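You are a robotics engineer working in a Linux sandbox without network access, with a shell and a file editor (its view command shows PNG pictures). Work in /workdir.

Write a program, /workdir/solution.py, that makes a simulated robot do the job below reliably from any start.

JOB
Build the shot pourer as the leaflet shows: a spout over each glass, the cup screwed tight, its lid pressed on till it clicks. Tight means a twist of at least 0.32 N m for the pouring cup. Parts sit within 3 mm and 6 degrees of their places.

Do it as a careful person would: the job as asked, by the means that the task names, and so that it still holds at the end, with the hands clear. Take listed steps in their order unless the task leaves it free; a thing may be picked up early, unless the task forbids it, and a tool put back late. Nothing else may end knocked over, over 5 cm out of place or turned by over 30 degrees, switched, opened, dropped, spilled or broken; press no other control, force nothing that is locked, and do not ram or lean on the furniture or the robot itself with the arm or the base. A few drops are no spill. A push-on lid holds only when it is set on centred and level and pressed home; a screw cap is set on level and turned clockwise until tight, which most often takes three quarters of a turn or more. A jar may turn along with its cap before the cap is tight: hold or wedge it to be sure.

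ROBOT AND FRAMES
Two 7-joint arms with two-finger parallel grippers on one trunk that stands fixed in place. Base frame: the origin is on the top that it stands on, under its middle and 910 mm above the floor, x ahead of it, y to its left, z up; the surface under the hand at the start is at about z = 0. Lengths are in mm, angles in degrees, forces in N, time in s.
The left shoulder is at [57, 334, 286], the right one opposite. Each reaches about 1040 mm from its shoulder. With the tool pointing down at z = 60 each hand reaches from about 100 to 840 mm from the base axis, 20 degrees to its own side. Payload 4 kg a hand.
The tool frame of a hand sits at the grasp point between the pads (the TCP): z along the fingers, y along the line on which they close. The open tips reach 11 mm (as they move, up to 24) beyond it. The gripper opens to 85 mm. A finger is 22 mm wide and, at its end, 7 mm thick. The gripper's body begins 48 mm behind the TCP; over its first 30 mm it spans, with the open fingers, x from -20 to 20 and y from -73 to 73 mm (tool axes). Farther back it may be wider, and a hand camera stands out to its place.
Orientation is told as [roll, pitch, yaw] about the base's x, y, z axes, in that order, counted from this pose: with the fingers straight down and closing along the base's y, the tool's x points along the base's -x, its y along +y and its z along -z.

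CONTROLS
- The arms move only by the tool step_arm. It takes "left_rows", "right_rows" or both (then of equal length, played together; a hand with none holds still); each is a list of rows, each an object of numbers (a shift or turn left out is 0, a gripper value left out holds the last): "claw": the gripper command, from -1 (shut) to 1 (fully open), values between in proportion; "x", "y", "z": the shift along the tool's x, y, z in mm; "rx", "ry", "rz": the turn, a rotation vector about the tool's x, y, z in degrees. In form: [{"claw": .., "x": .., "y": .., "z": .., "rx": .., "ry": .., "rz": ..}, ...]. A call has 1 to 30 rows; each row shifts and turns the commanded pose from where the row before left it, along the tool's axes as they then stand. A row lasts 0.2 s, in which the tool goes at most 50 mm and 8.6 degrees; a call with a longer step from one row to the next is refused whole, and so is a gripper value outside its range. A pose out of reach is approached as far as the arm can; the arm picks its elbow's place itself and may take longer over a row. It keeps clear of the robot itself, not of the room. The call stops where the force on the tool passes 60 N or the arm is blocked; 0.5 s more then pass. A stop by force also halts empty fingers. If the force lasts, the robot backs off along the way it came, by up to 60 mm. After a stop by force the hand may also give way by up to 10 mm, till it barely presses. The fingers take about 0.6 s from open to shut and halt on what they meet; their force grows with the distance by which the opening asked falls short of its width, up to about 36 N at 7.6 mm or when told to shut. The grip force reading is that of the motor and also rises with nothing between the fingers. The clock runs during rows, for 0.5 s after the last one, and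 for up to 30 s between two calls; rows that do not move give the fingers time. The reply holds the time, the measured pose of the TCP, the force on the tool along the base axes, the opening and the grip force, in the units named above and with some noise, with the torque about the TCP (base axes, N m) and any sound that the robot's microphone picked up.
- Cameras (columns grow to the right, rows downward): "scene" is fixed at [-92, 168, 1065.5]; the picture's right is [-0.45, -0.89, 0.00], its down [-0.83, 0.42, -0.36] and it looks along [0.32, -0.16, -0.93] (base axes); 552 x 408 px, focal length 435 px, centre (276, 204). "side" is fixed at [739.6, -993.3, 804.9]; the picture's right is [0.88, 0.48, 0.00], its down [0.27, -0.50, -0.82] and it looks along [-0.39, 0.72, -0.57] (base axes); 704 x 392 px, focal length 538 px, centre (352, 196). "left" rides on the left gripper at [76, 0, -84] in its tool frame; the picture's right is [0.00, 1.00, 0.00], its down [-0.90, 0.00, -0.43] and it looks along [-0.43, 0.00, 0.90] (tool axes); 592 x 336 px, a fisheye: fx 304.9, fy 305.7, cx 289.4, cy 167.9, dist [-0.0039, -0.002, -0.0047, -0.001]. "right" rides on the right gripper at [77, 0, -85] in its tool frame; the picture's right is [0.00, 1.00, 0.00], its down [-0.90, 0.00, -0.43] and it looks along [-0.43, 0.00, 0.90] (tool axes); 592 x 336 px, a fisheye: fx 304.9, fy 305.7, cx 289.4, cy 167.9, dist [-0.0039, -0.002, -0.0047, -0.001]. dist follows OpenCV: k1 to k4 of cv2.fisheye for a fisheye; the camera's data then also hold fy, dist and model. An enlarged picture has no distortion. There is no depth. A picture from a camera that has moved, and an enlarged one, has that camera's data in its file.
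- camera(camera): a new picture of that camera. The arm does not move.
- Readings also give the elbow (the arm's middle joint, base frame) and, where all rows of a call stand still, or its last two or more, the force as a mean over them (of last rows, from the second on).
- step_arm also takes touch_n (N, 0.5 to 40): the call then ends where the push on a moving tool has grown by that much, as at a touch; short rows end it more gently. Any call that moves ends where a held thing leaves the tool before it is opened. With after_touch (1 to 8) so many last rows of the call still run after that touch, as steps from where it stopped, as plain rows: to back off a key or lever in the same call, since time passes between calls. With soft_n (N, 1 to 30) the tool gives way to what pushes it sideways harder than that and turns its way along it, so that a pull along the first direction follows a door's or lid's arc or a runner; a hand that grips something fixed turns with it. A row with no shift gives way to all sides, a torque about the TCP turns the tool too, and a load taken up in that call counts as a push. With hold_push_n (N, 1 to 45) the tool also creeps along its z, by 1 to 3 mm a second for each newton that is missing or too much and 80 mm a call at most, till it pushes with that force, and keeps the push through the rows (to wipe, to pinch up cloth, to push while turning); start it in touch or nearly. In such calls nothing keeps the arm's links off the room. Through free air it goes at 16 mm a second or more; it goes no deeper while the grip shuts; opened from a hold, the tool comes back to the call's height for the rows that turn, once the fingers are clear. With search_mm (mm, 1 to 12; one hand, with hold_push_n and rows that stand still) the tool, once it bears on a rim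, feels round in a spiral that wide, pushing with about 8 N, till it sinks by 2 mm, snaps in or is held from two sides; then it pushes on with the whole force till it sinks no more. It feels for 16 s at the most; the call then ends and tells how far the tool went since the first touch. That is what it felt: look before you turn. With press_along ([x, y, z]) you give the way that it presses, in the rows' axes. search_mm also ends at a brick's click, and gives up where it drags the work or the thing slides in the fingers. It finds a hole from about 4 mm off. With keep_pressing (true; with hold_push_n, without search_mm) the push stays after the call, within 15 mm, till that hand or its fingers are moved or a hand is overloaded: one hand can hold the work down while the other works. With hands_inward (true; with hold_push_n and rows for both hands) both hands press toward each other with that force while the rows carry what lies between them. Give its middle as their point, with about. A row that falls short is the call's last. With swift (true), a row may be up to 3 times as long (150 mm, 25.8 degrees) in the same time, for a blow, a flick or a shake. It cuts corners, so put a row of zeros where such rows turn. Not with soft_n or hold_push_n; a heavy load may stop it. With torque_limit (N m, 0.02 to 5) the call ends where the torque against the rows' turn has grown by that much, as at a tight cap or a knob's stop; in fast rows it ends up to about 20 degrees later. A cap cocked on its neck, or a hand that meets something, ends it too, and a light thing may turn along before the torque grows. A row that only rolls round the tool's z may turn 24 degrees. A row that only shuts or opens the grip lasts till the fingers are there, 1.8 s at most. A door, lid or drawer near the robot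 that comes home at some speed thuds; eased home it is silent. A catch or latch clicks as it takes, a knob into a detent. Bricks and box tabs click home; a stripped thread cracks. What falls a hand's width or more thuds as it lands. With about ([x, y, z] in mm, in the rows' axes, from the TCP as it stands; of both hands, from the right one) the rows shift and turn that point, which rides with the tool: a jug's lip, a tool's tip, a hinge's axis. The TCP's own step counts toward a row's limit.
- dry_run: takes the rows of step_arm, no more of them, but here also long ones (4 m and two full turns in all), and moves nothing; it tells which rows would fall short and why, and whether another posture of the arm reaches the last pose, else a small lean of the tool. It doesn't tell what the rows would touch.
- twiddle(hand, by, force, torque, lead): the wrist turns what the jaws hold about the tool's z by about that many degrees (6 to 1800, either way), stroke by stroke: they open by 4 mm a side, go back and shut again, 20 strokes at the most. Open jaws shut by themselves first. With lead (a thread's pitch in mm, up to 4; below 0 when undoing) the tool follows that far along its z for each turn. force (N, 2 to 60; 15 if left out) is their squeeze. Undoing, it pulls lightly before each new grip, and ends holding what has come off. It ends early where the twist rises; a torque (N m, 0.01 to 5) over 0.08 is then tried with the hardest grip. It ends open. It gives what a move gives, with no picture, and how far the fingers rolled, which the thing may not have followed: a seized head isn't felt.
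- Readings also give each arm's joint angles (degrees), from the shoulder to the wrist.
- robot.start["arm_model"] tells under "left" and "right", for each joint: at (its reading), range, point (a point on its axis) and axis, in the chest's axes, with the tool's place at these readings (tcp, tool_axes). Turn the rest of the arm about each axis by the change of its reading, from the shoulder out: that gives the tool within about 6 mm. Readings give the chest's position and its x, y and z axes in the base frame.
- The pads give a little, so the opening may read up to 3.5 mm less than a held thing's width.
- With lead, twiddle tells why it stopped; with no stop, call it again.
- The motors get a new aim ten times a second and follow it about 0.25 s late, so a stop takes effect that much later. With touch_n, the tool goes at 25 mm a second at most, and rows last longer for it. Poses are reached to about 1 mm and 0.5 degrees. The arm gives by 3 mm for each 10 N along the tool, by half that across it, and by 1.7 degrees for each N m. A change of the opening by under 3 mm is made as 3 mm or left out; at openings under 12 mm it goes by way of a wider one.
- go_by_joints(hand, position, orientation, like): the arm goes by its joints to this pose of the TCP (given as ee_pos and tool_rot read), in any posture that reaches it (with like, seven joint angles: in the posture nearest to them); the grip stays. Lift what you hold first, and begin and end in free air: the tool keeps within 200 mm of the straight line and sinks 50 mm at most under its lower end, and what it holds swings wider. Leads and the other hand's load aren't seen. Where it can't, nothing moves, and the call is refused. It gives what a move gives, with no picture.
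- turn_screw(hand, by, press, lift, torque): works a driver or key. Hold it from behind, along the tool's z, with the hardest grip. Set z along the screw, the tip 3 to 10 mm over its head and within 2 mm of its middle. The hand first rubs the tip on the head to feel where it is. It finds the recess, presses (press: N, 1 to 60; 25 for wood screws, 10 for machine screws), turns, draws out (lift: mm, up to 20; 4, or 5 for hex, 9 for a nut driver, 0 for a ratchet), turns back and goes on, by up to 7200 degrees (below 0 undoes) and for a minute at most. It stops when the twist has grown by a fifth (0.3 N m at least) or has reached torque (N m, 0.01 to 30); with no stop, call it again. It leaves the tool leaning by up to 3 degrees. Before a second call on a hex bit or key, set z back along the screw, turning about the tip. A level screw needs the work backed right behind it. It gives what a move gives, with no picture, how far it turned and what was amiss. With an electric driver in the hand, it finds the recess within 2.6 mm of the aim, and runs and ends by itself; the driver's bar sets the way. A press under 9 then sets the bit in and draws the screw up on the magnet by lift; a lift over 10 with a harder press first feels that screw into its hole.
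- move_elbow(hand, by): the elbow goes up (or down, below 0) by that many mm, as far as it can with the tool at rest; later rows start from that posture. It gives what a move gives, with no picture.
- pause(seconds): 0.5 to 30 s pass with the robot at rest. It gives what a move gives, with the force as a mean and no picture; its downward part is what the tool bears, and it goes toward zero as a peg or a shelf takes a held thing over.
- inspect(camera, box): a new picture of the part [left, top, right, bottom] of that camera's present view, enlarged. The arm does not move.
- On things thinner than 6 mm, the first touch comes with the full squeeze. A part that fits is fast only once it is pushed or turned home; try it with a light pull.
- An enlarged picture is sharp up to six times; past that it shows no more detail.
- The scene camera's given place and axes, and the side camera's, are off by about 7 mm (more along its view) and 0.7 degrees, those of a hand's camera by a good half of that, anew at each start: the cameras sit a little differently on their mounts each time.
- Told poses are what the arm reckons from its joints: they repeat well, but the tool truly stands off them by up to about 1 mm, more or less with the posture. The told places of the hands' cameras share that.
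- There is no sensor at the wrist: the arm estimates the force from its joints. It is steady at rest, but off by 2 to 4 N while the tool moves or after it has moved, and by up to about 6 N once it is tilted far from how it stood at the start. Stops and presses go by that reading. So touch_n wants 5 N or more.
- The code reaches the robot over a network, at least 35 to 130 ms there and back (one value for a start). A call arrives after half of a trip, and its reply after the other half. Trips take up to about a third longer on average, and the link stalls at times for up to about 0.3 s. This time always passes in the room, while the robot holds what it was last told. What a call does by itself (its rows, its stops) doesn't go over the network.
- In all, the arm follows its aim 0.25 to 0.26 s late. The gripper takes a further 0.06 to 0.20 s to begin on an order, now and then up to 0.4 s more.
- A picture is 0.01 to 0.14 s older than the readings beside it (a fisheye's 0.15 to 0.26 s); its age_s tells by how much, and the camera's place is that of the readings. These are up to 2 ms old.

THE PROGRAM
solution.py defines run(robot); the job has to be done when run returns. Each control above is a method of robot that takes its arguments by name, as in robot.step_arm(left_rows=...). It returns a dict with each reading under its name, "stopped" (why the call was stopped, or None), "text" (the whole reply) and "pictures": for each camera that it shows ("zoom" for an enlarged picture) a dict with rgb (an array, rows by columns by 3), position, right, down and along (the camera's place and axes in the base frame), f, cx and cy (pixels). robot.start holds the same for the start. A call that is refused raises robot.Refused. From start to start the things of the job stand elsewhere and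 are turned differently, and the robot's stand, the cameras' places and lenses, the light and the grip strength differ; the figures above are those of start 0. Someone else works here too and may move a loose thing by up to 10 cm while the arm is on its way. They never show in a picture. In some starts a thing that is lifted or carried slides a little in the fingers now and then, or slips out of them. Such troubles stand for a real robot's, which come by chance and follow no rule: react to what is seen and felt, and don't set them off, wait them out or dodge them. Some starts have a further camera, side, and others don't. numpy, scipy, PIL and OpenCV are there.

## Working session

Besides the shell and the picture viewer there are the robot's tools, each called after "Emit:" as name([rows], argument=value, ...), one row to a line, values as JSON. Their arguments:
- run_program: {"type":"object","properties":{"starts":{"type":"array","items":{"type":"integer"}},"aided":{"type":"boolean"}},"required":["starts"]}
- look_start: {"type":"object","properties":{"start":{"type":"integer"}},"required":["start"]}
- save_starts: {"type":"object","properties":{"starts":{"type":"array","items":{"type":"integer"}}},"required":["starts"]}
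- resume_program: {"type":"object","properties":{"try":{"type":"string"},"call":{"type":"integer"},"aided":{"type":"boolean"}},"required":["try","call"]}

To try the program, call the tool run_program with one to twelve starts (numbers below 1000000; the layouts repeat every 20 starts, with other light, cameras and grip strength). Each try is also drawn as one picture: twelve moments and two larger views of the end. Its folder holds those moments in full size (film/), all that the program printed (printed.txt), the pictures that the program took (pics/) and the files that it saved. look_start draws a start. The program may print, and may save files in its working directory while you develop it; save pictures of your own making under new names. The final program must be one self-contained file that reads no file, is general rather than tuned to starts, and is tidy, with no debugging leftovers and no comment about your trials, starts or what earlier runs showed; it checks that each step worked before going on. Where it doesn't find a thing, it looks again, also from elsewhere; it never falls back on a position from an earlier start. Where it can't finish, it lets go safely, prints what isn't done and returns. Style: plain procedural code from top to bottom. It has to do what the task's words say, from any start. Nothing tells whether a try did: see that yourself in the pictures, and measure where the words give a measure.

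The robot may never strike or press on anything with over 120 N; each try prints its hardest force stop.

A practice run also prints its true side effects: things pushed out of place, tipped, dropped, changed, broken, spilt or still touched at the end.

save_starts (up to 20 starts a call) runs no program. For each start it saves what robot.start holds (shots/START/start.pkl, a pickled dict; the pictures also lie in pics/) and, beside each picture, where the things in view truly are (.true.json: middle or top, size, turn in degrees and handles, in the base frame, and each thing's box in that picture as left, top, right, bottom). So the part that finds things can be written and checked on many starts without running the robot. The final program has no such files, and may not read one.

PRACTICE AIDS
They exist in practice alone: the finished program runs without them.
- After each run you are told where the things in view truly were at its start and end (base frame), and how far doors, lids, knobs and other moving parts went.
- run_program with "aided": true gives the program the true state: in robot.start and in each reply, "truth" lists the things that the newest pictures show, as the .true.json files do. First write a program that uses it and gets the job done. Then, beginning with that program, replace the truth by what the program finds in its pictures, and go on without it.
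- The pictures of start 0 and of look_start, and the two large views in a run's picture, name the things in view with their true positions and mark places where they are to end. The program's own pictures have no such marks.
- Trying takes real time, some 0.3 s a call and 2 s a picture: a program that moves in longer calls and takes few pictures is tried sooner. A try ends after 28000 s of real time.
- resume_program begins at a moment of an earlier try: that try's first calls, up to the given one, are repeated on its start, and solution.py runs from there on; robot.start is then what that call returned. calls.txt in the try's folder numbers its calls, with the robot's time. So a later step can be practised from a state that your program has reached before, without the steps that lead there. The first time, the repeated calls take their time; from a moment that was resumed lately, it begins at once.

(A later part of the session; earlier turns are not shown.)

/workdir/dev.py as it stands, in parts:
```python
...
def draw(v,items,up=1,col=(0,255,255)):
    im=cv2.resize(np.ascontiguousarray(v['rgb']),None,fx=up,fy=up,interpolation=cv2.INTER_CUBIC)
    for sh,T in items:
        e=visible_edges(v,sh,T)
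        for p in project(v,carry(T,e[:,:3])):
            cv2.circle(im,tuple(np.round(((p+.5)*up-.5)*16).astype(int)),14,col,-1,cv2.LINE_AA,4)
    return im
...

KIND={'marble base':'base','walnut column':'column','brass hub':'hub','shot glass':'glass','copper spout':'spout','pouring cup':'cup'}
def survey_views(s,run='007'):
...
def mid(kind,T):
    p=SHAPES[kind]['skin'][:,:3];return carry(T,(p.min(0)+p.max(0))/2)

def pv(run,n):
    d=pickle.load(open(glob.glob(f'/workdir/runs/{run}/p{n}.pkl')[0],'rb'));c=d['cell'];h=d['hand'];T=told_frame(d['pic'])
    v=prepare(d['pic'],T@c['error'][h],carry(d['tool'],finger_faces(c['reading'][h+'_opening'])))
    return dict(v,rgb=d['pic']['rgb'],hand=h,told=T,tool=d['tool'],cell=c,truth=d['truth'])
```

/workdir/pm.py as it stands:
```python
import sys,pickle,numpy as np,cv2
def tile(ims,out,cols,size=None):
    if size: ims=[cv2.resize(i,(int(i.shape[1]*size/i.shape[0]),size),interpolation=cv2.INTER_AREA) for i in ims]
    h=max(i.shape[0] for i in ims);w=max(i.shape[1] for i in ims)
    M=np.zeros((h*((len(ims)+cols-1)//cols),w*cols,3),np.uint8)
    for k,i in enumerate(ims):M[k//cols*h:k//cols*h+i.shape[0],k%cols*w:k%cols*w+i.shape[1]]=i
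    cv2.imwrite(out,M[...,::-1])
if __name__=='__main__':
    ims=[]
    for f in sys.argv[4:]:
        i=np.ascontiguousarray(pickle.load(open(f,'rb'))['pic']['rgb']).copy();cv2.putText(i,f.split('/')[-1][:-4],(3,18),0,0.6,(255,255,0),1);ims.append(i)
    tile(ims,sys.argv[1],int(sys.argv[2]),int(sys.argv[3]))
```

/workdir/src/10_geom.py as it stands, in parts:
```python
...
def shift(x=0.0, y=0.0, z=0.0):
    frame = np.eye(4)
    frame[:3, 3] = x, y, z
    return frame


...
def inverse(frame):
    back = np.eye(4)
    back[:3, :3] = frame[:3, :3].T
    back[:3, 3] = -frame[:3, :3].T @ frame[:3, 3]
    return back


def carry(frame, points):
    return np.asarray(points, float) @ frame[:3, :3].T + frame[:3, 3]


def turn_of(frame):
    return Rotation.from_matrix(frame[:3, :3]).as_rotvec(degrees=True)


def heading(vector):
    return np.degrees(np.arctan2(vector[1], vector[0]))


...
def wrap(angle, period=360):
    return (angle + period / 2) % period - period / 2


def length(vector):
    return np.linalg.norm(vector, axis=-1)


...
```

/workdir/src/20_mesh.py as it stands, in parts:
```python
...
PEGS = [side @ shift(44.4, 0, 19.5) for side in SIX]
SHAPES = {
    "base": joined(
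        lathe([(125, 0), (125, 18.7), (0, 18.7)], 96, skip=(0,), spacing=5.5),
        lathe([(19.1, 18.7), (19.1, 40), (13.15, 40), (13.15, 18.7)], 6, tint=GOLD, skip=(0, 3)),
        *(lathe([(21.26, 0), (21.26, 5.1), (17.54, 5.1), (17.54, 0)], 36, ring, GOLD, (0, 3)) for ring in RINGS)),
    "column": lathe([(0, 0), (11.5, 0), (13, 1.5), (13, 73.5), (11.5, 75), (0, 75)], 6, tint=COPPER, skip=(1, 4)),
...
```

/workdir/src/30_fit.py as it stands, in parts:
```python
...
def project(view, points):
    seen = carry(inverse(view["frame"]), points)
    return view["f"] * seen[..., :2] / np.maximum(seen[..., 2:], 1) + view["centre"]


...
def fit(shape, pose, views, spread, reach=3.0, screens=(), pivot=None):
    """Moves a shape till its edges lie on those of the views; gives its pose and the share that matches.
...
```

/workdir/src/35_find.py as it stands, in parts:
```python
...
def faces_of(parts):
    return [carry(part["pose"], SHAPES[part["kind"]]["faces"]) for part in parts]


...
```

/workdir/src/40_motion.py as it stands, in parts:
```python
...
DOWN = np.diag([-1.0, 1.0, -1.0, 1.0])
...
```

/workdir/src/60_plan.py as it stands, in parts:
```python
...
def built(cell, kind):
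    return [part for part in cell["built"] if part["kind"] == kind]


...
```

```bash
cd /workdir && ls runs/011_start5 | grep -v "^p[0-9]*.pkl"; grep -A32 "== twiddle" runs/011_start5/texts.txt | grep -v "^left\|^chest" | head -22; grep -v "  line\|survey\|plan \| high\| close\| grip" runs/011_start2/trace.txt | cut -c1-150 | awk '$1>345 && $1<590'
```

```text
calls.txt
film
film.png
pics
printed.txt
solution.py
texts.txt
trace.txt
== twiddle 635.1
clock: 635.1
right_ee_pos: [339.0, 20.0, 223.8]
right_tool_rot: [-0.2, 0.1, 89.6]
right_contact_force: [0.8, -1.4, 0.6]
right_mean force: [0.71, -1.19, 0.33]
right_ft_torque: [0.26, 0.05, 0.0]
right_opening: 70.4
right_gripper_force: 0.1
right_joint angles: [76.8, 25.6, 37.2, 94.2, -16.4, 65.7, -126.0]
right_elbow: [109.2, -150.9, 663.8]
fingers rolled: 360.0
strokes: 3
== twiddle 669.1
clock: 669.1
right_ee_pos: [339.2, 20.0, 222.2]
right_tool_rot: [0.2, -0.1, 89.9]
right_contact_force: [-2.5, 0.5, 0.7]
right_mean force: [-2.48, 0.37, 0.36]
right_ft_torque: [-0.09, -0.46, -0.09]
right_opening: 70.4
right_gripper_force: 0.1
346 p82  held 0.86 [ 0.1  0.  -0.2] [ 0.   0.  -0.1] e[ 0.8 -1.   1.5] t0/0
346 p83  carrier 0.8 [-0.1 -0.2  0.3] [ 0. -0.  0.]
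351 p83   lower6 [-0.4  0.   3.2] [-0.7, 0.0, 1.6] [0.06, -0.05, -0.01] 43.7 TOUCH 
351 p84  held 0.88 [-0.1 -0.   0.2] [ 0.1 -0.2 -0.1] e[ 0.7 -0.7  0.9] t0/0
351 p84  in 0 [0.4 3.  0.2] right [-0.27 -0.32 -3.  ] 0
354 p85  carrier 0.81 [ 0.2 -0.5  0.2] [ 0. -0.  0.]
354 p86  SEATED glass 0.83 [1.4 2.6 0.1] e[ 1.  -0.6  1.1] t0/0
369 p89  held 0.9 [-4.9 -0.4  2.1] [0.2 4.5 0.1] e[-0.6  0.6 -2.6] t11/9
374 p90  held 0.94 [-0.2 -0.1 -0.2] [-0.1  1.   0.4] e[ 0.8 -2.6 -2.5] t1/2
374 p91  carrier 0.82 [ 1.1 -0.2  0.4] [ 0.2 -0.1  0.1]
379 p91   lower6 [-0.1 -0.5 10.6] [-0.6, 0.7, 1.4] [-0.33, -0.01, -0.05] 18.0 TOUCH 
385 p91   search [ 0.1 -4.4 -2. ] [-2.0, 1.9, 0.3] [-0.27, -0.15, -0.05] 18.0 it sank and bears again, or is held from two sides {'the right tool went
386 p92  held 0.84 [-0.1 -0.  -0.3] [-0.   1.3  0. ] e[ 0.9 -2.2 -2.4] t4/0
386 p92  in 0 [3.2 1.6 3.2] right [-3.38 -0.04 -1.29] 0
388 p93  held 0.95 [ 0.  -0.  -0.1] [-0.1 -0.1 -0.1] e[ 0.6 -2.8 -2. ] t2/2
388 p94  carrier 0.83 [ 1.1 -0.5  0.3] [ 0.2 -0.1  1.3]
397 p94   lower6 [0.4 0.7 8.8] [0.4, 1.4, 1.8] [-0.08, 0.07, 0.08] 18.0 TOUCH 
397 p95  held 0.88 [ 0.1 -0.  -0.1] [0.  0.1 0.1] e[ 1.3 -2.3 -2.4] t0/3
397 p95  in 1 [0.9 8.9 0. ] right [-0.23  0.36 -8.9 ] 0
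399 p96  held 0.95 [-0.1 -0.   0.1] [-0.1 -0.1 -0.1] e[ 0.8 -2.6 -1.7] t0/3
399 p97  carrier 0.84 [ 1.  -0.4  0.4] [ 0.2 -0.1 -0.1]
403 p97   lower6 [ 0.2 -0.5  9.7] [-1.1, 1.0, 0.5] [-0.19, -0.08, 0.05] 18.0 TOUCH 
410 p97   search [-0.7 -7.1  5. ] [-0.8, 2.4, 3.0] [-0.32, -0.01, -0.12] 18.0 it sank and bears again, or is held from two sides {'the right tool went
411 p98  held 0.93 [ 0.1 -0.  -0.1] [0.  0.3 0.1] e[ 1.3 -2.2 -2.6] t0/3
411 p98  in 2 [7.  7.7 0. ] right [-7.86 -0.22 -6.83] 0
413 p99  held 0.95 [-0. -0.  0.] [-0. -0. -0.] e[ 0.5 -2.8 -1.9] t1/3
413 p100  carrier 0.84 [ 0.8 -0.4  0.6] [ 0.2 -0.1  0. ]
417 p100   lower6 [0.7 0.4 8.6] [0.0, 0.9, 1.5] [-0.23, 0.06, 0.06] 18.0 TOUCH 
417 p101  held 0.91 [ 0.  0. -0.] [0.  0.1 0.1] e[ 1.3 -2.7 -2.6] t1/3
417 p101  in 3 [0.9 8.6 0.3] right [-0.42  0.67 -8.58] 0
418 p102  held 0.96 [-0.1 -0.   0.1] [-0.  -0.1 -0. ] e[ 0.6 -2.8 -2.3] t0/3
418 p103  carrier 0.84 [ 0.7 -0.4  0.3] [ 0.3 -0.1  0. ]
424 p103   lower6 [0.8 0.4 8.6] [-0.5, 1.8, 1.9] [-0.24, 0.0, -0.02] 18.0 TOUCH 
431 p103   search [-1.   5.6 -1.5] [0.4, 2.9, 3.0] [-0.22, 0.12, -0.09] 18.0 it sank and bears again, or is held from two sides {'the right tool went 
432 p104  held 0.73 [ 0.5 -0.   0.5] [-0.  -5.7 -0.3] e[ 1.1 -2.5  0.5] t4/2
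432 p104  in 4 [4.8 0.8 4.5] right [ 4.57 -0.95 -1.34] 0
434 p104 MISHAP spout it won't go into its seat
439 p105  held 0.96 [0.1 0.  0.1] [-0.   1.3  0.1] e[-0.2 -1.2 -0.8] t1/2
442 p105  aside [ 303. -163.    9.] 0 tool 2 -0.9 stopped in row 6 (right hand): the force on the tool changed by as much as was asked; the commanded 
483 p116  held 0.93 [-3.3 -0.4  2. ] [ 0.2 -0.5  0.6] e[ 1.  -0.5  0.8] t1/0
486 p117  held 0.94 [ 0.1 -0.1 -0.1] [-0.1  0.1 -0.1] e[ 1.2 -1.4  1.1] t0/2
486 p118  carrier 0.85 [ 0.9 -0.1  0.2] [ 0.2 -0.1 -0.1]
491 p118   lower6 [-0.  -0.5 11.6] [-0.9, -0.8, 1.6] [-0.14, -0.07, 0.0] 18.0 TOUCH 
495 p118   search [-0.4 -3.2 -1.4] [-0.6, 1.1, 2.6] [-0.29, -0.17, -0.11] 18.0 it sank and bears again, or is held from two sides {'the right tool wen
496 p119  held 0.87 [-0.2 -0.1  0.2] [-0.1  0.2 -0.1] e[ 1.  -1.4  0.9] t1/2
496 p119  in 0 [3.  1.1 0.7] right [-2.86 -0.78 -1.07] 0
498 p120  held 0.94 [ 0.1 -0.  -0. ] [-0.2 -0.1 -0. ] e[ 1.7 -0.9  0.8] t1/2
498 p121  carrier 0.86 [ 1.1 -0.2  0.2] [ 0.1 -0.1  0.5]
503 p121   lower6 [ 0.4 -0.3 10.7] [-1.2, 1.4, 1.5] [-0.26, -0.11, -0.06] 18.0 TOUCH 
503 p122  held 0.96 [ 0.  -0.  -0.1] [-0.1  0.1 -0. ] e[ 0.9 -0.9  0.4] t1/2
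503 p122  in 1 [ 0.5 10.8  0.2] right [ -0.08   0.43 -10.76] 0
505 p123  held 0.93 [ 0.1 -0.  -0.1] [-0.1 -0.2 -0. ] e[ 1.4 -1.2  0.8] t0/1
505 p124  carrier 0.86 [ 0.9 -0.3  0.1] [ 0.1 -0.1  0. ]
510 p124   lower6 [-0.2 -1.  11.2] [-0.9, 0.1, 2.6] [-0.28, 0.0, 0.04] 18.0 TOUCH 
513 p124   search [-0.5 -3.7 -1.6] [-0.8, 0.7, 2.1] [-0.13, 0.0, -0.1] 18.0 it sank and bears again, or is held from two sides {'the right tool went s
514 p125  held 0.88 [-0.2 -0.   0.1] [-0.   0.2  0. ] e[ 1.1 -0.9  0.5] t2/3
514 p125  in 2 [2.9 1.1 1.2] right [-2.9 -0.4 -1.1] 0
516 p126  held 0.96 [ 0.1  0.  -0.1] [-0.  -0.1 -0. ] e[ 1.5 -1.3  1. ] t0/2
516 p127  carrier 0.86 [ 1.  -0.4  0.3] [ 0.1 -0.1  0.5]
520 p127   lower6 [-0.5 -0.3  9.7] [-1.8, 1.6, 0.5] [-0.22, -0.13, 0.03] 18.0 TOUCH 
520 p128  held 0.93 [ 0.  -0.  -0.1] [-0.1  0.3  0. ] e[ 0.7 -1.5  0.9] t0/2
520 p128  in 3 [0.5 9.7 0.1] right [-0.2  -0.54 -9.72] 0
522 p129  held 0.94 [ 0. -0. -0.] [-0.  -0.3 -0.1] e[ 1.1 -0.8  0.6] t0/2
522 p130  carrier 0.86 [ 1.1 -0.2  0. ] [ 0.1 -0.1  1.3]
527 p130   lower6 [ 0.8 -0.7 13. ] [-1.0, -0.4, 1.8] [-0.34, 0.06, -0.05] 18.0 TOUCH 
531 p130   search [ 0.4 -3.8 -1.5] [-2.1, 0.4, 2.2] [-0.21, -0.22, -0.05] 18.0 it sank and bears again, or is held from two sides {'the right tool wen
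532 p131  held 0.87 [-0.2 -0.   0.4] [ 0.   3.1 -0. ] e[ 1.4 -0.8  1. ] t4/6
532 p131  in 4 [2.6 1.1 4. ] right [-2.55  0.13 -1.11] 0
534 p131 MISHAP spout it won't go into its seat
539 p132  held 0.97 [-0.2  0.   0.2] [0.  0.2 0. ] e[ 1.  -1.2  0.9] t1/2
541 p132   again [-1.1 -0.5  7. ]
542 p132  aside [ 303. -165.    9.] 0 tool 3 16.4 stopped in row 2 (right hand): the force on the tool changed by as much as was asked; the commanded 
583 p143  held 0.97 [-1.  -0.4 -0.1] [-0.1 -0.4 -0.1] e[ 0.7 -0.7  0.5] t0/0
588 p144  held 0.9 [ 0.1 -0.   0.2] [-0.2 -0.2  0. ] e[ 1.  -0.2  0.7] t0/0
588 p145  carrier 0.07 [ 0.5  0.  -0.1] [-0.1 -0.   0. ]
588 p145 MISHAP spout the hub isn't where it was
```

```bash
cd /workdir && cat > t6.py <<'E'
from dev import *
ims=[]
for n in (117,122,119):
    v=pv('011_start2',n);c=v['cell'];h=c['held'];P=v['tool']@h['pose']
    p=fit(SHAPES['spout'],P,[v],(2,.7,2,1.5,4,4),3.0,pivot=v['tool']@shift(z=14))[0]
    print((inverse(v['tool'])@p)[:3,3],turn_of(inverse(v['tool'])@p@DOWN),[t for t in v['truth'] if t['name']=='brass hub' or length(np.subtract(t['centre'],p[:3,3]))<35])
    im=draw(v,[(SHAPES['spout'],p)],2);c=(project(v,carry(p,(0,0,8)))*2).astype(int)
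    ims.append(cv2.getRectSubPix(im,(540,640),tuple(map(float,c))))
tile(ims,'v/a.png',3)
E
python t6.py; grep -v "  line\|survey\|plan \| high\| close\| grip" runs/011_start0/trace.txt | grep "lower\|search\| in " | cut -c1-90 | awk '$1>290 && $1<830' | sed 's/\] \[.*\] \[.*\]/]/'
```

```text
[-3.35 -0.47 30.8 ] [ 0.12 -0.42  0.5 ] [{'name': 'brass hub', 'centre': [340.0, 20.0, 113.0], 'size': [120.0, 120.0, 51.0], 'yaw': -30.0, 'tilt': 0, 'foot_top_z': [88.0, 139.0]}, {'name': 'copper spout', 'centre': [340.0, -47.0, 151.0], 'size': [66.0, 18.0, 20.0], 'yaw': -90.0, 'tilt': 2, 'foot_top_z': [140.0, 162.0]}]
[-3.39 -0.49 30.93] [-0.27 -0.19  0.31] [{'name': 'brass hub', 'centre': [340.0, 16.0, 114.0], 'size': [120.0, 120.0, 51.0], 'yaw': -29.0, 'tilt': 6, 'foot_top_z': [80.0, 148.0]}, {'name': 'copper spout', 'centre': [343.0, -48.0, 127.0], 'size': [66.0, 18.0, 20.0], 'yaw': -89.0, 'tilt': 2, 'foot_top_z': [116.0, 138.0]}]
[-3.54 -0.57 31.06] [ 0.03 -0.22  0.36] [{'name': 'brass hub', 'centre': [340.0, 18.0, 114.0], 'size': [120.0, 120.0, 51.0], 'yaw': -29.0, 'tilt': 1, 'foot_top_z': [86.0, 141.0]}, {'name': 'copper spout', 'centre': [341.0, -50.0, 117.0], 'size': [66.0, 18.0, 20.0], 'yaw': -89.0, 'tilt': 2, 'foot_top_z': [106.0, 129.0]}]
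295 p69   lower6 [-0.2  0.1  2.2] 43.7 TOUCH 
296 p69   lower16 [ 0.1 -0.1  2. ] 43.7 TOUCH 
296 p70  in 0 [0.6 2.  0.4] left [-0.61  0.08 -2.01] 1
333 p77   lower6 [-0.8 -0.8  2.6] 43.7 TOUCH 
334 p77   lower16 [-0.8  0.2  2.2] 43.7 TOUCH 
334 p78  in 0 [0.6 2.2 0.2] right [ 0.65 -0.12 -2.21] 0
399 p96   lower6 [ 0.6 -0.2  8.5] 18.1 TOUCH 
416 p96   search [ 1.7 -2.   5. ] 18.1  {'the right
417 p97  in 0 [2.4 6.5 0.2] right [-1.87  1.17 -6.52] 0
423 p99   lower6 [ 0.6 -0.7  8.4] 18.1 TOUCH 
423 p100  in 1 [0.9 8.5 0.3] right [-0.47  0.68 -8.51] 0
430 p102   lower6 [ 0.5 -1.2  9.8] 18.1 TOUCH 
433 p102   search [ 0.2 -3.5 -2.9] 18.1 it sank and be
434 p103  in 2 [2.6 0.5 1.5] right [-2.53  0.29 -0.54] 0
443 p105   lower6 [ 0.3 -1.   8.6] 18.1 TOUCH 
443 p106  in 3 [0.7 9.1 0.3] right [-0.97  0.47 -9.05] 0
453 p108   lower6 [ 0.6 -0.9  9.1] 18.1 TOUCH 
456 p108   search [ 1.3 -3.5 -2.5] 18.1 it sank and be
457 p109  in 4 [2.9 0.5 0.2] right [-2.7   1.16 -0.38] 0
469 p110  aside [ 346. -297.   11.] 0 tool 0 -1.1 stopped in row 6 (right hand): the force
526 p123   lower6 [ 0.8 -0.5  6.9] 18.1 TOUCH 
536 p123   search [ 0.4  4.6 -4.5] 18.1 it sank and bea
537 p124  in 0 [ 5.4 -1.3  0.2] right [5.35 0.26 1.47] 0
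544 p126   lower6 [ 1.4 -0.7  7.5] 18.1 TOUCH 
544 p127  in 1 [1.3 8.2 0.2] right [-0.05  1.26 -8.25] 0
550 p129   lower6 [ 0.4 -0.2 10.5] 18.1 TOUCH 
554 p129   search [ 1.  -3.2 -3. ] 18.1 it sank and be
556 p130  in 2 [2.7 0.5 1.5] right [-2.5   1.02 -0.55] 0
564 p132   lower6 [ 0.5 -1.1  9.9] 18.1 TOUCH 
564 p133  in 3 [1.2 9.8 0.4] right [-0.86  0.47 -9.86] 0
569 p135   lower6 [ 0.9 -0.7  9.2] 18.1 TOUCH 
587 p135   search [ 0.8 -3.3 -3.4] 18.1  {'the rig
588 p136  in 4 [ 2.9 -2.5  0.5] right [-2.71  0.69  2.62] 0
600 p137  aside [ 346. -297.   11.] 0 tool 4 -0.6 stopped in row 6 (right hand): the force
654 p150   lower6 [ 0.2 -1.1 10.1] 18.1 TOUCH 
657 p150   search [ 0.5 -3.9 -3. ] 18.1 it sank and bea
658 p151  in 0 [2.2 0.7 1.3] right [-2.22  0.17 -0.71] 0
684 p156 MISHAP spout the left hand did not get where it was sent (stopped in row 4 (left 
741 p169   lower6 [ 0.3  0.3 10.8] 18.1 TOUCH 
758 p169   search [1.4 2.4 5.4] 18.1  {'the left too
759 p170  in 0 [2.4 6.8 0.4] left [ 2.32 -1.01 -6.79] 1
766 p172   lower6 [ 0.3 -0.   9.9] 18.1 TOUCH 
766 p173  in 1 [1.3 6.9 0.4] left [-1.1   0.09 -6.96] 1
774 p175   lower6 [ 0.7 -0.3  7. ] 18.1 TOUCH 
792 p175   search [ 1.7 -0.3  3.3] 18.1  {'the left t
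793 p176  in 2 [1.7 4.3 2.4] left [ 1.31  1.42 -4.19] 1
798 p178   lower6 [1.2 0.1 7. ] 18.1 TOUCH 
798 p179  in 3 [1.  6.9 0.6] left [ 1.22  0.68 -6.78] 1
804 p181   lower6 [ 0.2 -0.3  7.3] 18.1 TOUCH 
821 p181   search [3.  1.9 2.5] 18.1  {'the left too
822 p182  in 4 [3.5 4.2 0.4] left [ 3.81 -0.16 -3.9 ] 1
```

View /workdir/v/a.png

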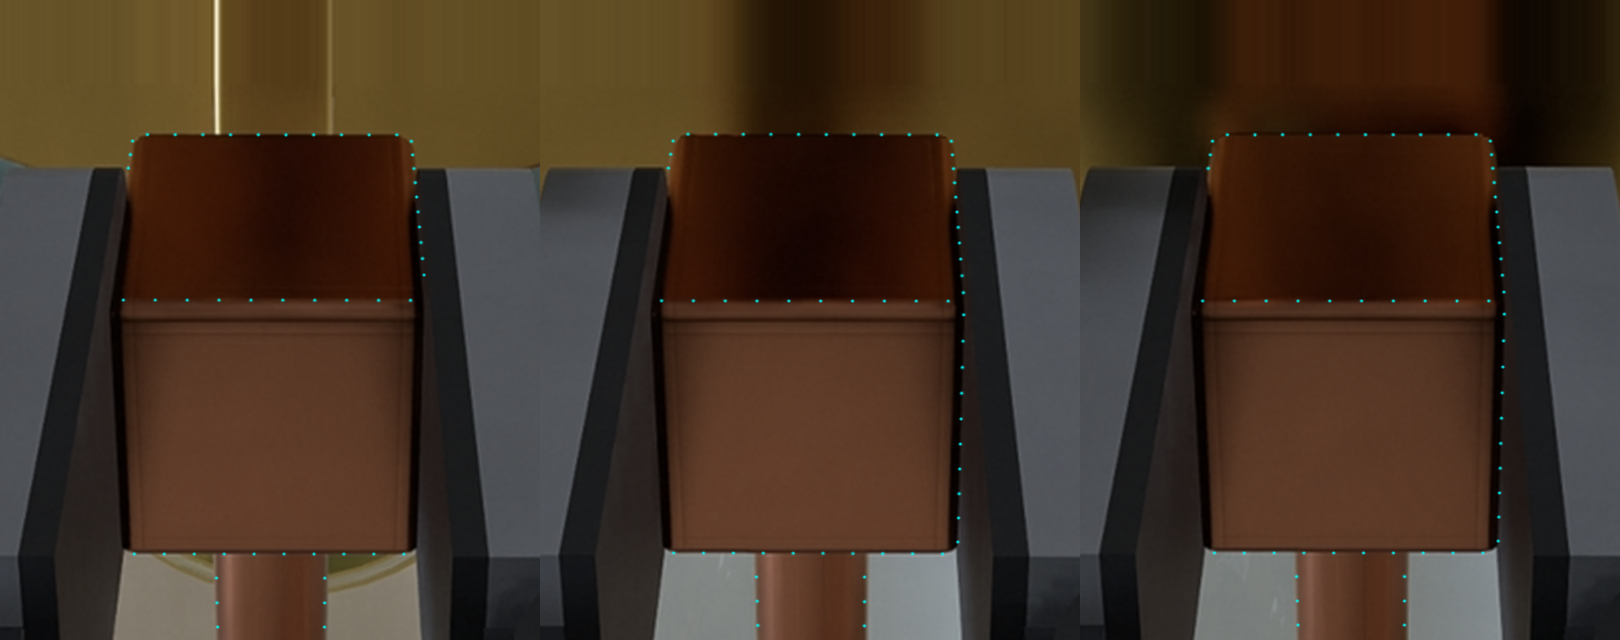

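```bash
cd /workdir && cat > t6.py <<'E'
from dev import *
ims=[]
for run,n in (('011_start2',118),('011_start2',124),('011_start0',96),('011_start0',169),('011_start5',99),('011_start5',107)):
    v=pv(run,n);c=v['cell'];h=c['held'];P=v['tool']@h['pose'];hub=built(c,'hub')[0]
    H,s=fit(SHAPES['hub'],hub['pose'],[v],(2,2,1,1,1,1.5),3.0,faces_of([o for o in c['built'] if o is not hub]+[dict(h,pose=P)]))
    peg=min((H@p for p in PEGS),key=lambda p:length(p[:2,3]-P[:2,3]))
    t=[t for t in v['truth'] if t['name']=='brass hub'][0];u=[t for t in v['truth'] if t['name']=='copper spout' and length(np.subtract(t['centre'],P[:3,3]))<35][0]
    print(h['hand'],'hub',carry(H,(0,0,25.5)),round(wrap(heading(H[:3,0]),60),1),t['centre'],wrap(t['yaw'],60),t['tilt'],'spout',mid('spout',P),round(heading(P[:3,0]),1),u['centre'],u['yaw'],'f',v['f'],'err',c['error'][h['hand']][:3,3])
    im=draw(v,[(SHAPES['hub'],H),(SHAPES['spout'],P)],4);c=(project(v,carry(peg,(0,0,10)))*4).astype(int)
    ims.append(cv2.getRectSubPix(im,(500,500),tuple(map(float,c))))
tile(ims,'v/a.png',3)
E
python t6.py; grep "  line" runs/011_start0/trace.txt | awk '$1>390 && $1<600' | cut -c1-70
```

```text
right hub [341.16  19.34 113.8 ] 29.6 [340.0, 20.0, 113.0] -30.0 0 spout [341.29 -48.29 152.15] -90.1 [340.0, -47.0, 151.0] -90.0 f 558.6 err [2.91 5.43 2.72]
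right hub [341.17  19.2  113.76] 29.8 [340.0, 20.0, 113.0] -30.0 0 spout [342.28 -48.28 151.69] -89.9 [341.0, -47.0, 151.0] -90.0 f 558.6 err [2.91 5.43 2.72]
right hub [338.98  20.01 114.58] -29.5 [340.0, 20.0, 113.0] -30.0 0 spout [339.43 -47.15 155.06] -89.9 [340.0, -46.0, 155.0] -90.0 f 581.1 err [ 1.54 -2.95 -5.28]
left hub [339.7   19.73 114.89] 28.3 [339.0, 20.0, 113.0] 28.0 0 spout [398.84  56.04 150.61] 30.7 [398.0, 56.0, 149.0] 31.0 f 695.2 err [  0.92  -0.2  -12.85]
right hub [338.96  20.97 113.45] 28.2 [339.0, 20.0, 113.0] 28.0 0 spout [278.7  -12.91 152.49] -150.4 [280.0, -13.0, 154.0] -150.0 f 541.9 err [4.21 1.85 2.68]
right hub [339.25  19.96 113.4 ] 28.3 [339.0, 20.0, 113.0] 27.0 0 spout [338.59  89.2  152.01] 89.5 [339.0, 89.0, 152.0] 89.0 f 698.5 err [4.21 1.85 2.68]
398 p96   line 0 [ 0.31  0.03 -0.65] [ 0.2  -0.37  0.14]
421 p99   line 0 [-0.07 -0.22 -0.12] [-0.03  0.03  0.11]
428 p102   line 1 [0.02 0.09 0.33] [ 0.36  0.11 -0.05]
441 p105   line 2 [ 0.26 -0.07 -0.31] [ 0.15  0.03 -0.18]
452 p108   line 4 [0.11 0.58 0.25] [ 0.18 -0.15  0.12]
525 p123   line 3 [-0.22 -0.1   0.18] [-0.31 -0.17  0.34]
542 p126   line 0 [ 0.13 -0.07 -0.09] [ 0.06  0.23 -0.07]
549 p129   line 1 [-0.06  0.07  0.37] [-0.22  0.45 -0.32]
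562 p132   line 2 [0.19 0.17 0.28] [ 0.03  0.28 -0.19]
568 p135   line 0 [ 0.1   0.09 -0.95] [ 0.07 -0.25 -0.09]
```

View /workdir/v/a.png

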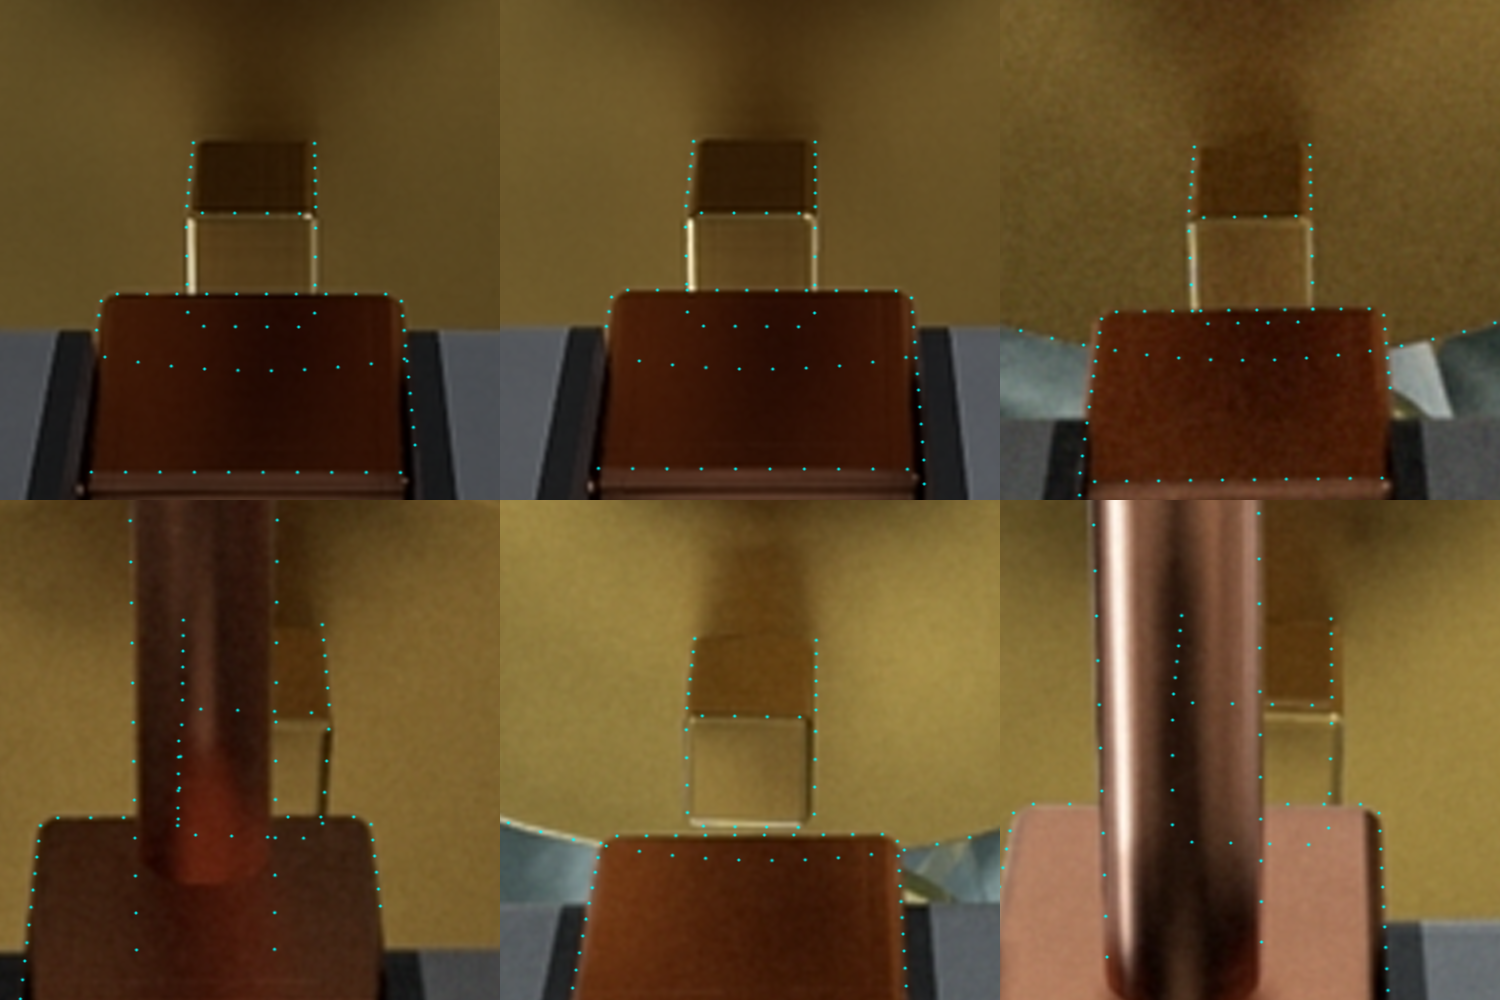

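```bash
cd /workdir && wc -l src/*.py && ls runs | tail -20
```

```text
   21 src/05_debug.py
   69 src/10_geom.py
  103 src/20_mesh.py
  121 src/30_fit.py
  207 src/35_find.py
  237 src/40_motion.py
  130 src/50_look.py
  140 src/60_plan.py
  218 src/70_work.py
   44 src/90_run.py
 1290 total
006_start3
007_start1
007_start10
007_start13
007_start14
007_start16
007_start17
007_start19
007_start3
007_start6
007_start7
008_start0
009_start0
009_start2
010_start0
010_start2
010_start5
011_start0
011_start2
011_start5
```

```bash
cd /workdir && cat src/05_debug.py src/10_geom.py src/20_mesh.py
```

```text
import pickle,time
import numpy as np
np.set_printoptions(suppress=True,linewidth=250)
KIND={'marble base':'base','walnut column':'column','brass hub':'hub','shot glass':'glass','copper spout':'spout','pouring cup':'cup'}
DBG={'n':0,'truth':[],'cell':None}
def trace(*a):
    c=DBG['cell']
    open('trace.txt','a').write(f"{c['reading']['clock'] if c else 0:.0f} p{DBG['n']} "+' '.join(str(x) for x in a).replace('np.float64','')+'\n')
def keep(cell,hand,picture,pose,reply):
    DBG['cell']=cell;DBG['n']+=1;DBG['truth']=reply.get('truth',[])
    pickle.dump(dict(pic=picture,hand=hand,tool=pose,truth=DBG['truth'],cell={k:v for k,v in cell.items() if k!='robot'}),open(f"p{DBG['n']}.pkl",'wb'))
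def error(cell,part):
    if 'kind' not in part:return ''
    p=SHAPES[part['kind']]['skin'][:,:3];m=carry(part['pose'],(p.min(0)+p.max(0))/2)
    c=[t for t in DBG['truth'] if KIND.get(t['name'])==part['kind']]
    if not c:return f"{m.round()} t{lean(part['pose']):.0f}"
    t=min(c,key=lambda t:length(m-t['centre']))
    return f"e{(m-t['centre']).round(1)} t{lean(part['pose']):.0f}/{t['tilt']}"
def state(cell,hand,goal,name):
    r=cell['reading'];trace('  '+name,(tool(cell,hand)[:3,3]-goal[:3,3]).round(1),r[hand+'_contact_force'],r[hand+'_ft_torque'],r[hand+'_opening'],(r['stopped'] or '').split(': ',1)[-1].replace('the force on the tool changed by as much as was asked','TOUCH').split(';')[0],{k:v for k,v in r.items() if not k.startswith(('left','right','chest','stopped')) and k not in('truth','pictures','text','stopped','clock')} or '')
    open('texts.txt','a').write(f"== {name} {r['clock']}\n"+r['text']+'\n')
import functools

import cv2
import numpy as np
from scipy.optimize import least_squares
from scipy.spatial.transform import Rotation


# ---------------------------------------------------------------- frames (4 x 4, mm, degrees)

def shift(x=0.0, y=0.0, z=0.0):
    frame = np.eye(4)
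    frame[:3, 3] = x, y, z
    return frame


def turn(x=0.0, y=0.0, z=0.0):
    """The frame that is turned by this rotation vector."""
    frame = np.eye(4)
    frame[:3, :3] = cv2.Rodrigues(np.radians([x, y, z]))[0]
    return frame


def nudge(six):
    return shift(*six[:3]) @ turn(*six[3:])


def inverse(frame):
    back = np.eye(4)
    back[:3, :3] = frame[:3, :3].T
    back[:3, 3] = -frame[:3, :3].T @ frame[:3, 3]
    return back


def carry(frame, points):
    return np.asarray(points, float) @ frame[:3, :3].T + frame[:3, 3]


def turn_of(frame):
    return Rotation.from_matrix(frame[:3, :3]).as_rotvec(degrees=True)


def heading(vector):
    return np.degrees(np.arctan2(vector[1], vector[0]))


def lean(frame):
    """The angle between a frame's z and the vertical."""
    return np.degrees(np.arccos(np.clip(frame[2, 2], -1, 1)))


def wrap(angle, period=360):
    return (angle + period / 2) % period - period / 2


def length(vector):
    return np.linalg.norm(vector, axis=-1)


def unit(vector):
    return vector / (length(vector)[..., None] + 1e-12)


def gap(one, other):
    """How far two frames are apart, in mm and in degrees."""
    between = inverse(one) @ other
    return length(between[:3, 3]), length(turn_of(between))


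# ---------------------------------------------------------------- shapes

PLAIN, GOLD, COPPER = 0, 1, 2


def lathe(profile, sides=36, frame=np.eye(4), tint=PLAIN, skip=(), spacing=2.5, clear=False):
    """A body from its (radius, height) profile, which runs outward, up and inward again.

    With few sides it is a prism, the radius being that of its flats, one of which faces x.
    Its edges are points, each with its direction, the normals of its two faces, whether it is sharp, and the
    tint by which the body stands out. Corners of the profile named in skip give no edge. Its skin is points
    all over it, with their normals and tint. A clear body hides nothing."""
    profile = np.array(profile, float)
    angles = (np.arange(sides + 1) - 0.5) * 2 * np.pi / sides
    radii = profile[:, :1] / np.cos(np.pi / sides)
    grid = carry(frame, np.dstack([radii * np.cos(angles), radii * np.sin(angles), profile[:, 1:] + 0 * angles]))
    faces = np.stack([grid[:-1, :-1], grid[:-1, 1:], grid[1:, 1:], grid[1:, :-1]], axis=2)
    normals = unit(np.cross(faces[:, :, 2] - faces[:, :, 0], faces[:, :, 3] - faces[:, :, 1]))
    edges, skin = [], []
    for i, (radius, height) in enumerate(profile):
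        lines = []
        if radius > 0 and i not in skip:
            lines.append((grid[i, :-1], grid[i, 1:], normals[max(i - 1, 0)], normals[min(i, len(faces) - 1)], True))
        if i < len(faces) and abs(profile[i + 1, 1] - height) > 1.6:
            lines.append((grid[i, :-1], grid[i + 1, :-1], np.roll(normals[i], 1, axis=0), normals[i], sides <= 6))
        for start, end, one, other, sharp in lines:
            count = max(1, round(length(end[0] - start[0]) / spacing))
            for share in (np.arange(count) + 0.5) / count:
                edges.append(np.column_stack([start + share * (end - start), unit(end - start), one, other,
                                              np.full((sides, 2), (sharp, tint))]))
    for lower, upper, facing in zip(grid, grid[1:], normals):
        for loop in np.linspace(lower, upper, int(length(upper - lower).max() / spacing) + 2):
            places = np.linspace(0, sides, int(length(np.diff(loop, axis=0)).sum() / spacing) + 1, endpoint=False)
            skin.append(np.column_stack([*(np.interp(places, range(sides + 1), column) for column in loop.T),
                                         facing[places.astype(int)], np.full(len(places), tint)]))
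    return {"edges": np.vstack(edges), "faces": faces.reshape(-1, 4, 3)[:0 if clear else None], "skin": np.vstack(skin)}


def joined(*bodies):
    return {key: np.concatenate([body[key] for body in bodies]) for key in bodies[0]}


def block(frame, size, **options):
    """A box that stands on the frame's origin."""
    stretch = np.diag([size[0] / 2, size[1] / 2, 1, 1])
    return lathe([(0, 0), (1, 0), (1, size[2]), (0, size[2])], 4, frame @ stretch, **options)


def pipe(*corners, radius):
    """A copper tube through these (x, z) corners."""
    return joined(*(lathe([(radius, 0), (radius, np.hypot(x1 - x0, z1 - z0))], 16,
                          shift(x0, 0, z0) @ turn(y=heading((z1 - z0, x1 - x0))), COPPER, skip=(0, 1), spacing=2)
                    for (x0, z0), (x1, z1) in zip(corners, corners[1:])))


SIX = [turn(z=60 * k) for k in range(6)]
RINGS = [side @ shift(98.1, 0, 18.7) for side in SIX]
PEGS = [side @ shift(44.4, 0, 19.5) for side in SIX]
SHAPES = {
    "base": joined(
        lathe([(125, 0), (125, 18.7), (0, 18.7)], 96, skip=(0,), spacing=5.5),
        lathe([(19.1, 18.7), (19.1, 40), (13.15, 40), (13.15, 18.7)], 6, tint=GOLD, skip=(0, 3)),
        *(lathe([(21.26, 0), (21.26, 5.1), (17.54, 5.1), (17.54, 0)], 36, ring, GOLD, (0, 3)) for ring in RINGS)),
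    "column": lathe([(0, 0), (11.5, 0), (13, 1.5), (13, 73.5), (11.5, 75), (0, 75)], 6, tint=COPPER, skip=(1, 4)),
    "hub": joined(
        lathe([(19.1, 0), (19.1, 15.8)], 6, tint=GOLD, skip=(1,)),
        lathe([(0, 15.8), (60, 15.8), (60, 19.5), (0, 19.5)], 72, tint=GOLD, skip=(1,)),
        lathe([(13, 19.5), (13, 41.8), (5, 41.8), (5, 48.5), (4, 51), (0, 51)], skip=(0, 2, 3)),
        *(block(peg, (9, 9, 12.8), skip=(1,), spacing=2) for peg in PEGS)),
    "glass": joined(
        lathe([(21.6, 49.3), (21.85, 54.4), (19.8, 54.4), (19.25, 49.3), (21.6, 49.3)], 48, tint=GOLD, skip=(4,)),
        lathe([(16.85, 0), (21.3, 50)], 48, skip=(1,), clear=True),
        lathe([(15.3, 0), (15.3, 1.5)], 48, skip=(1,), clear=True)),
    "spout": joined(
        lathe([(4.86, 1.5), (4.86, 0), (8.85, 0), (8.85, 19.3), (0, 19.3)], 4, tint=COPPER, skip=(0,), spacing=1.7),
        pipe((8.85, 15), (47, 13.5), (52, 12.6), (54.2, 7.5), (54.2, 0), radius=3.35)),
    "cup": joined(
        lathe([(0, 0), (54, 0), (54, 3.8), (28.1, 3.8), (28.1, 15.2), (0, 15.2)], 72, tint=GOLD, skip=(1, 3)),
        lathe([(28, 15.2), (28, 96), (25, 96), (25, 15.2)], 48, skip=(0, 3), spacing=3, clear=True)),
    "lid": joined(
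        lathe([(0, 0), (22.9, 0), (24.4, 1.5), (24.4, 8)], 48, tint=COPPER, skip=(2, 3)),
        lathe([(0, 8), (28.8, 8), (28.8, 12.3), (0, 12.3)], 48, tint=COPPER, skip=(1,)),
        lathe([(0, 21.5), (10.85, 21.5), (10.85, 32.5), (8.85, 34.5), (0, 34.5)], tint=GOLD, skip=(1, 3))),
}
BOARD = (554, 901, 9)
LEAFLET = block(shift(76, 0, 7) @ turn(y=-60) @ shift(150, 0, -3), (300, 420, 3), skip=(1,), spacing=6)
DESK = joined(block(shift(z=-9), BOARD, skip=(1,), spacing=12), LEAFLET)


def tip(opening):
    """How far the fingertips reach beyond the TCP."""
    return np.sqrt(57.15 ** 2 - (opening / 2 - 5.5) ** 2) - 33.15


def finger_faces(opening):
    """The faces, in the tool's frame, by which the gripper blocks its own camera's view."""
    pad = shift(0, opening / 2 + 3.25, tip(opening) - 1) @ turn(y=180)
    boxes = [(pad, (22, 6.5, 37)), (pad @ shift(0, 3, 19) @ turn(x=-8), (26, 15, 60)),
             (pad @ shift(0, 30, 42), (30, 44, 40)), (shift(0, 36, -62) @ turn(y=180), (44, 74, 40))]
    faces = np.concatenate([block(*box, spacing=99)["faces"] for box in boxes])
    return np.concatenate([faces, carry(turn(z=180), faces)])
```

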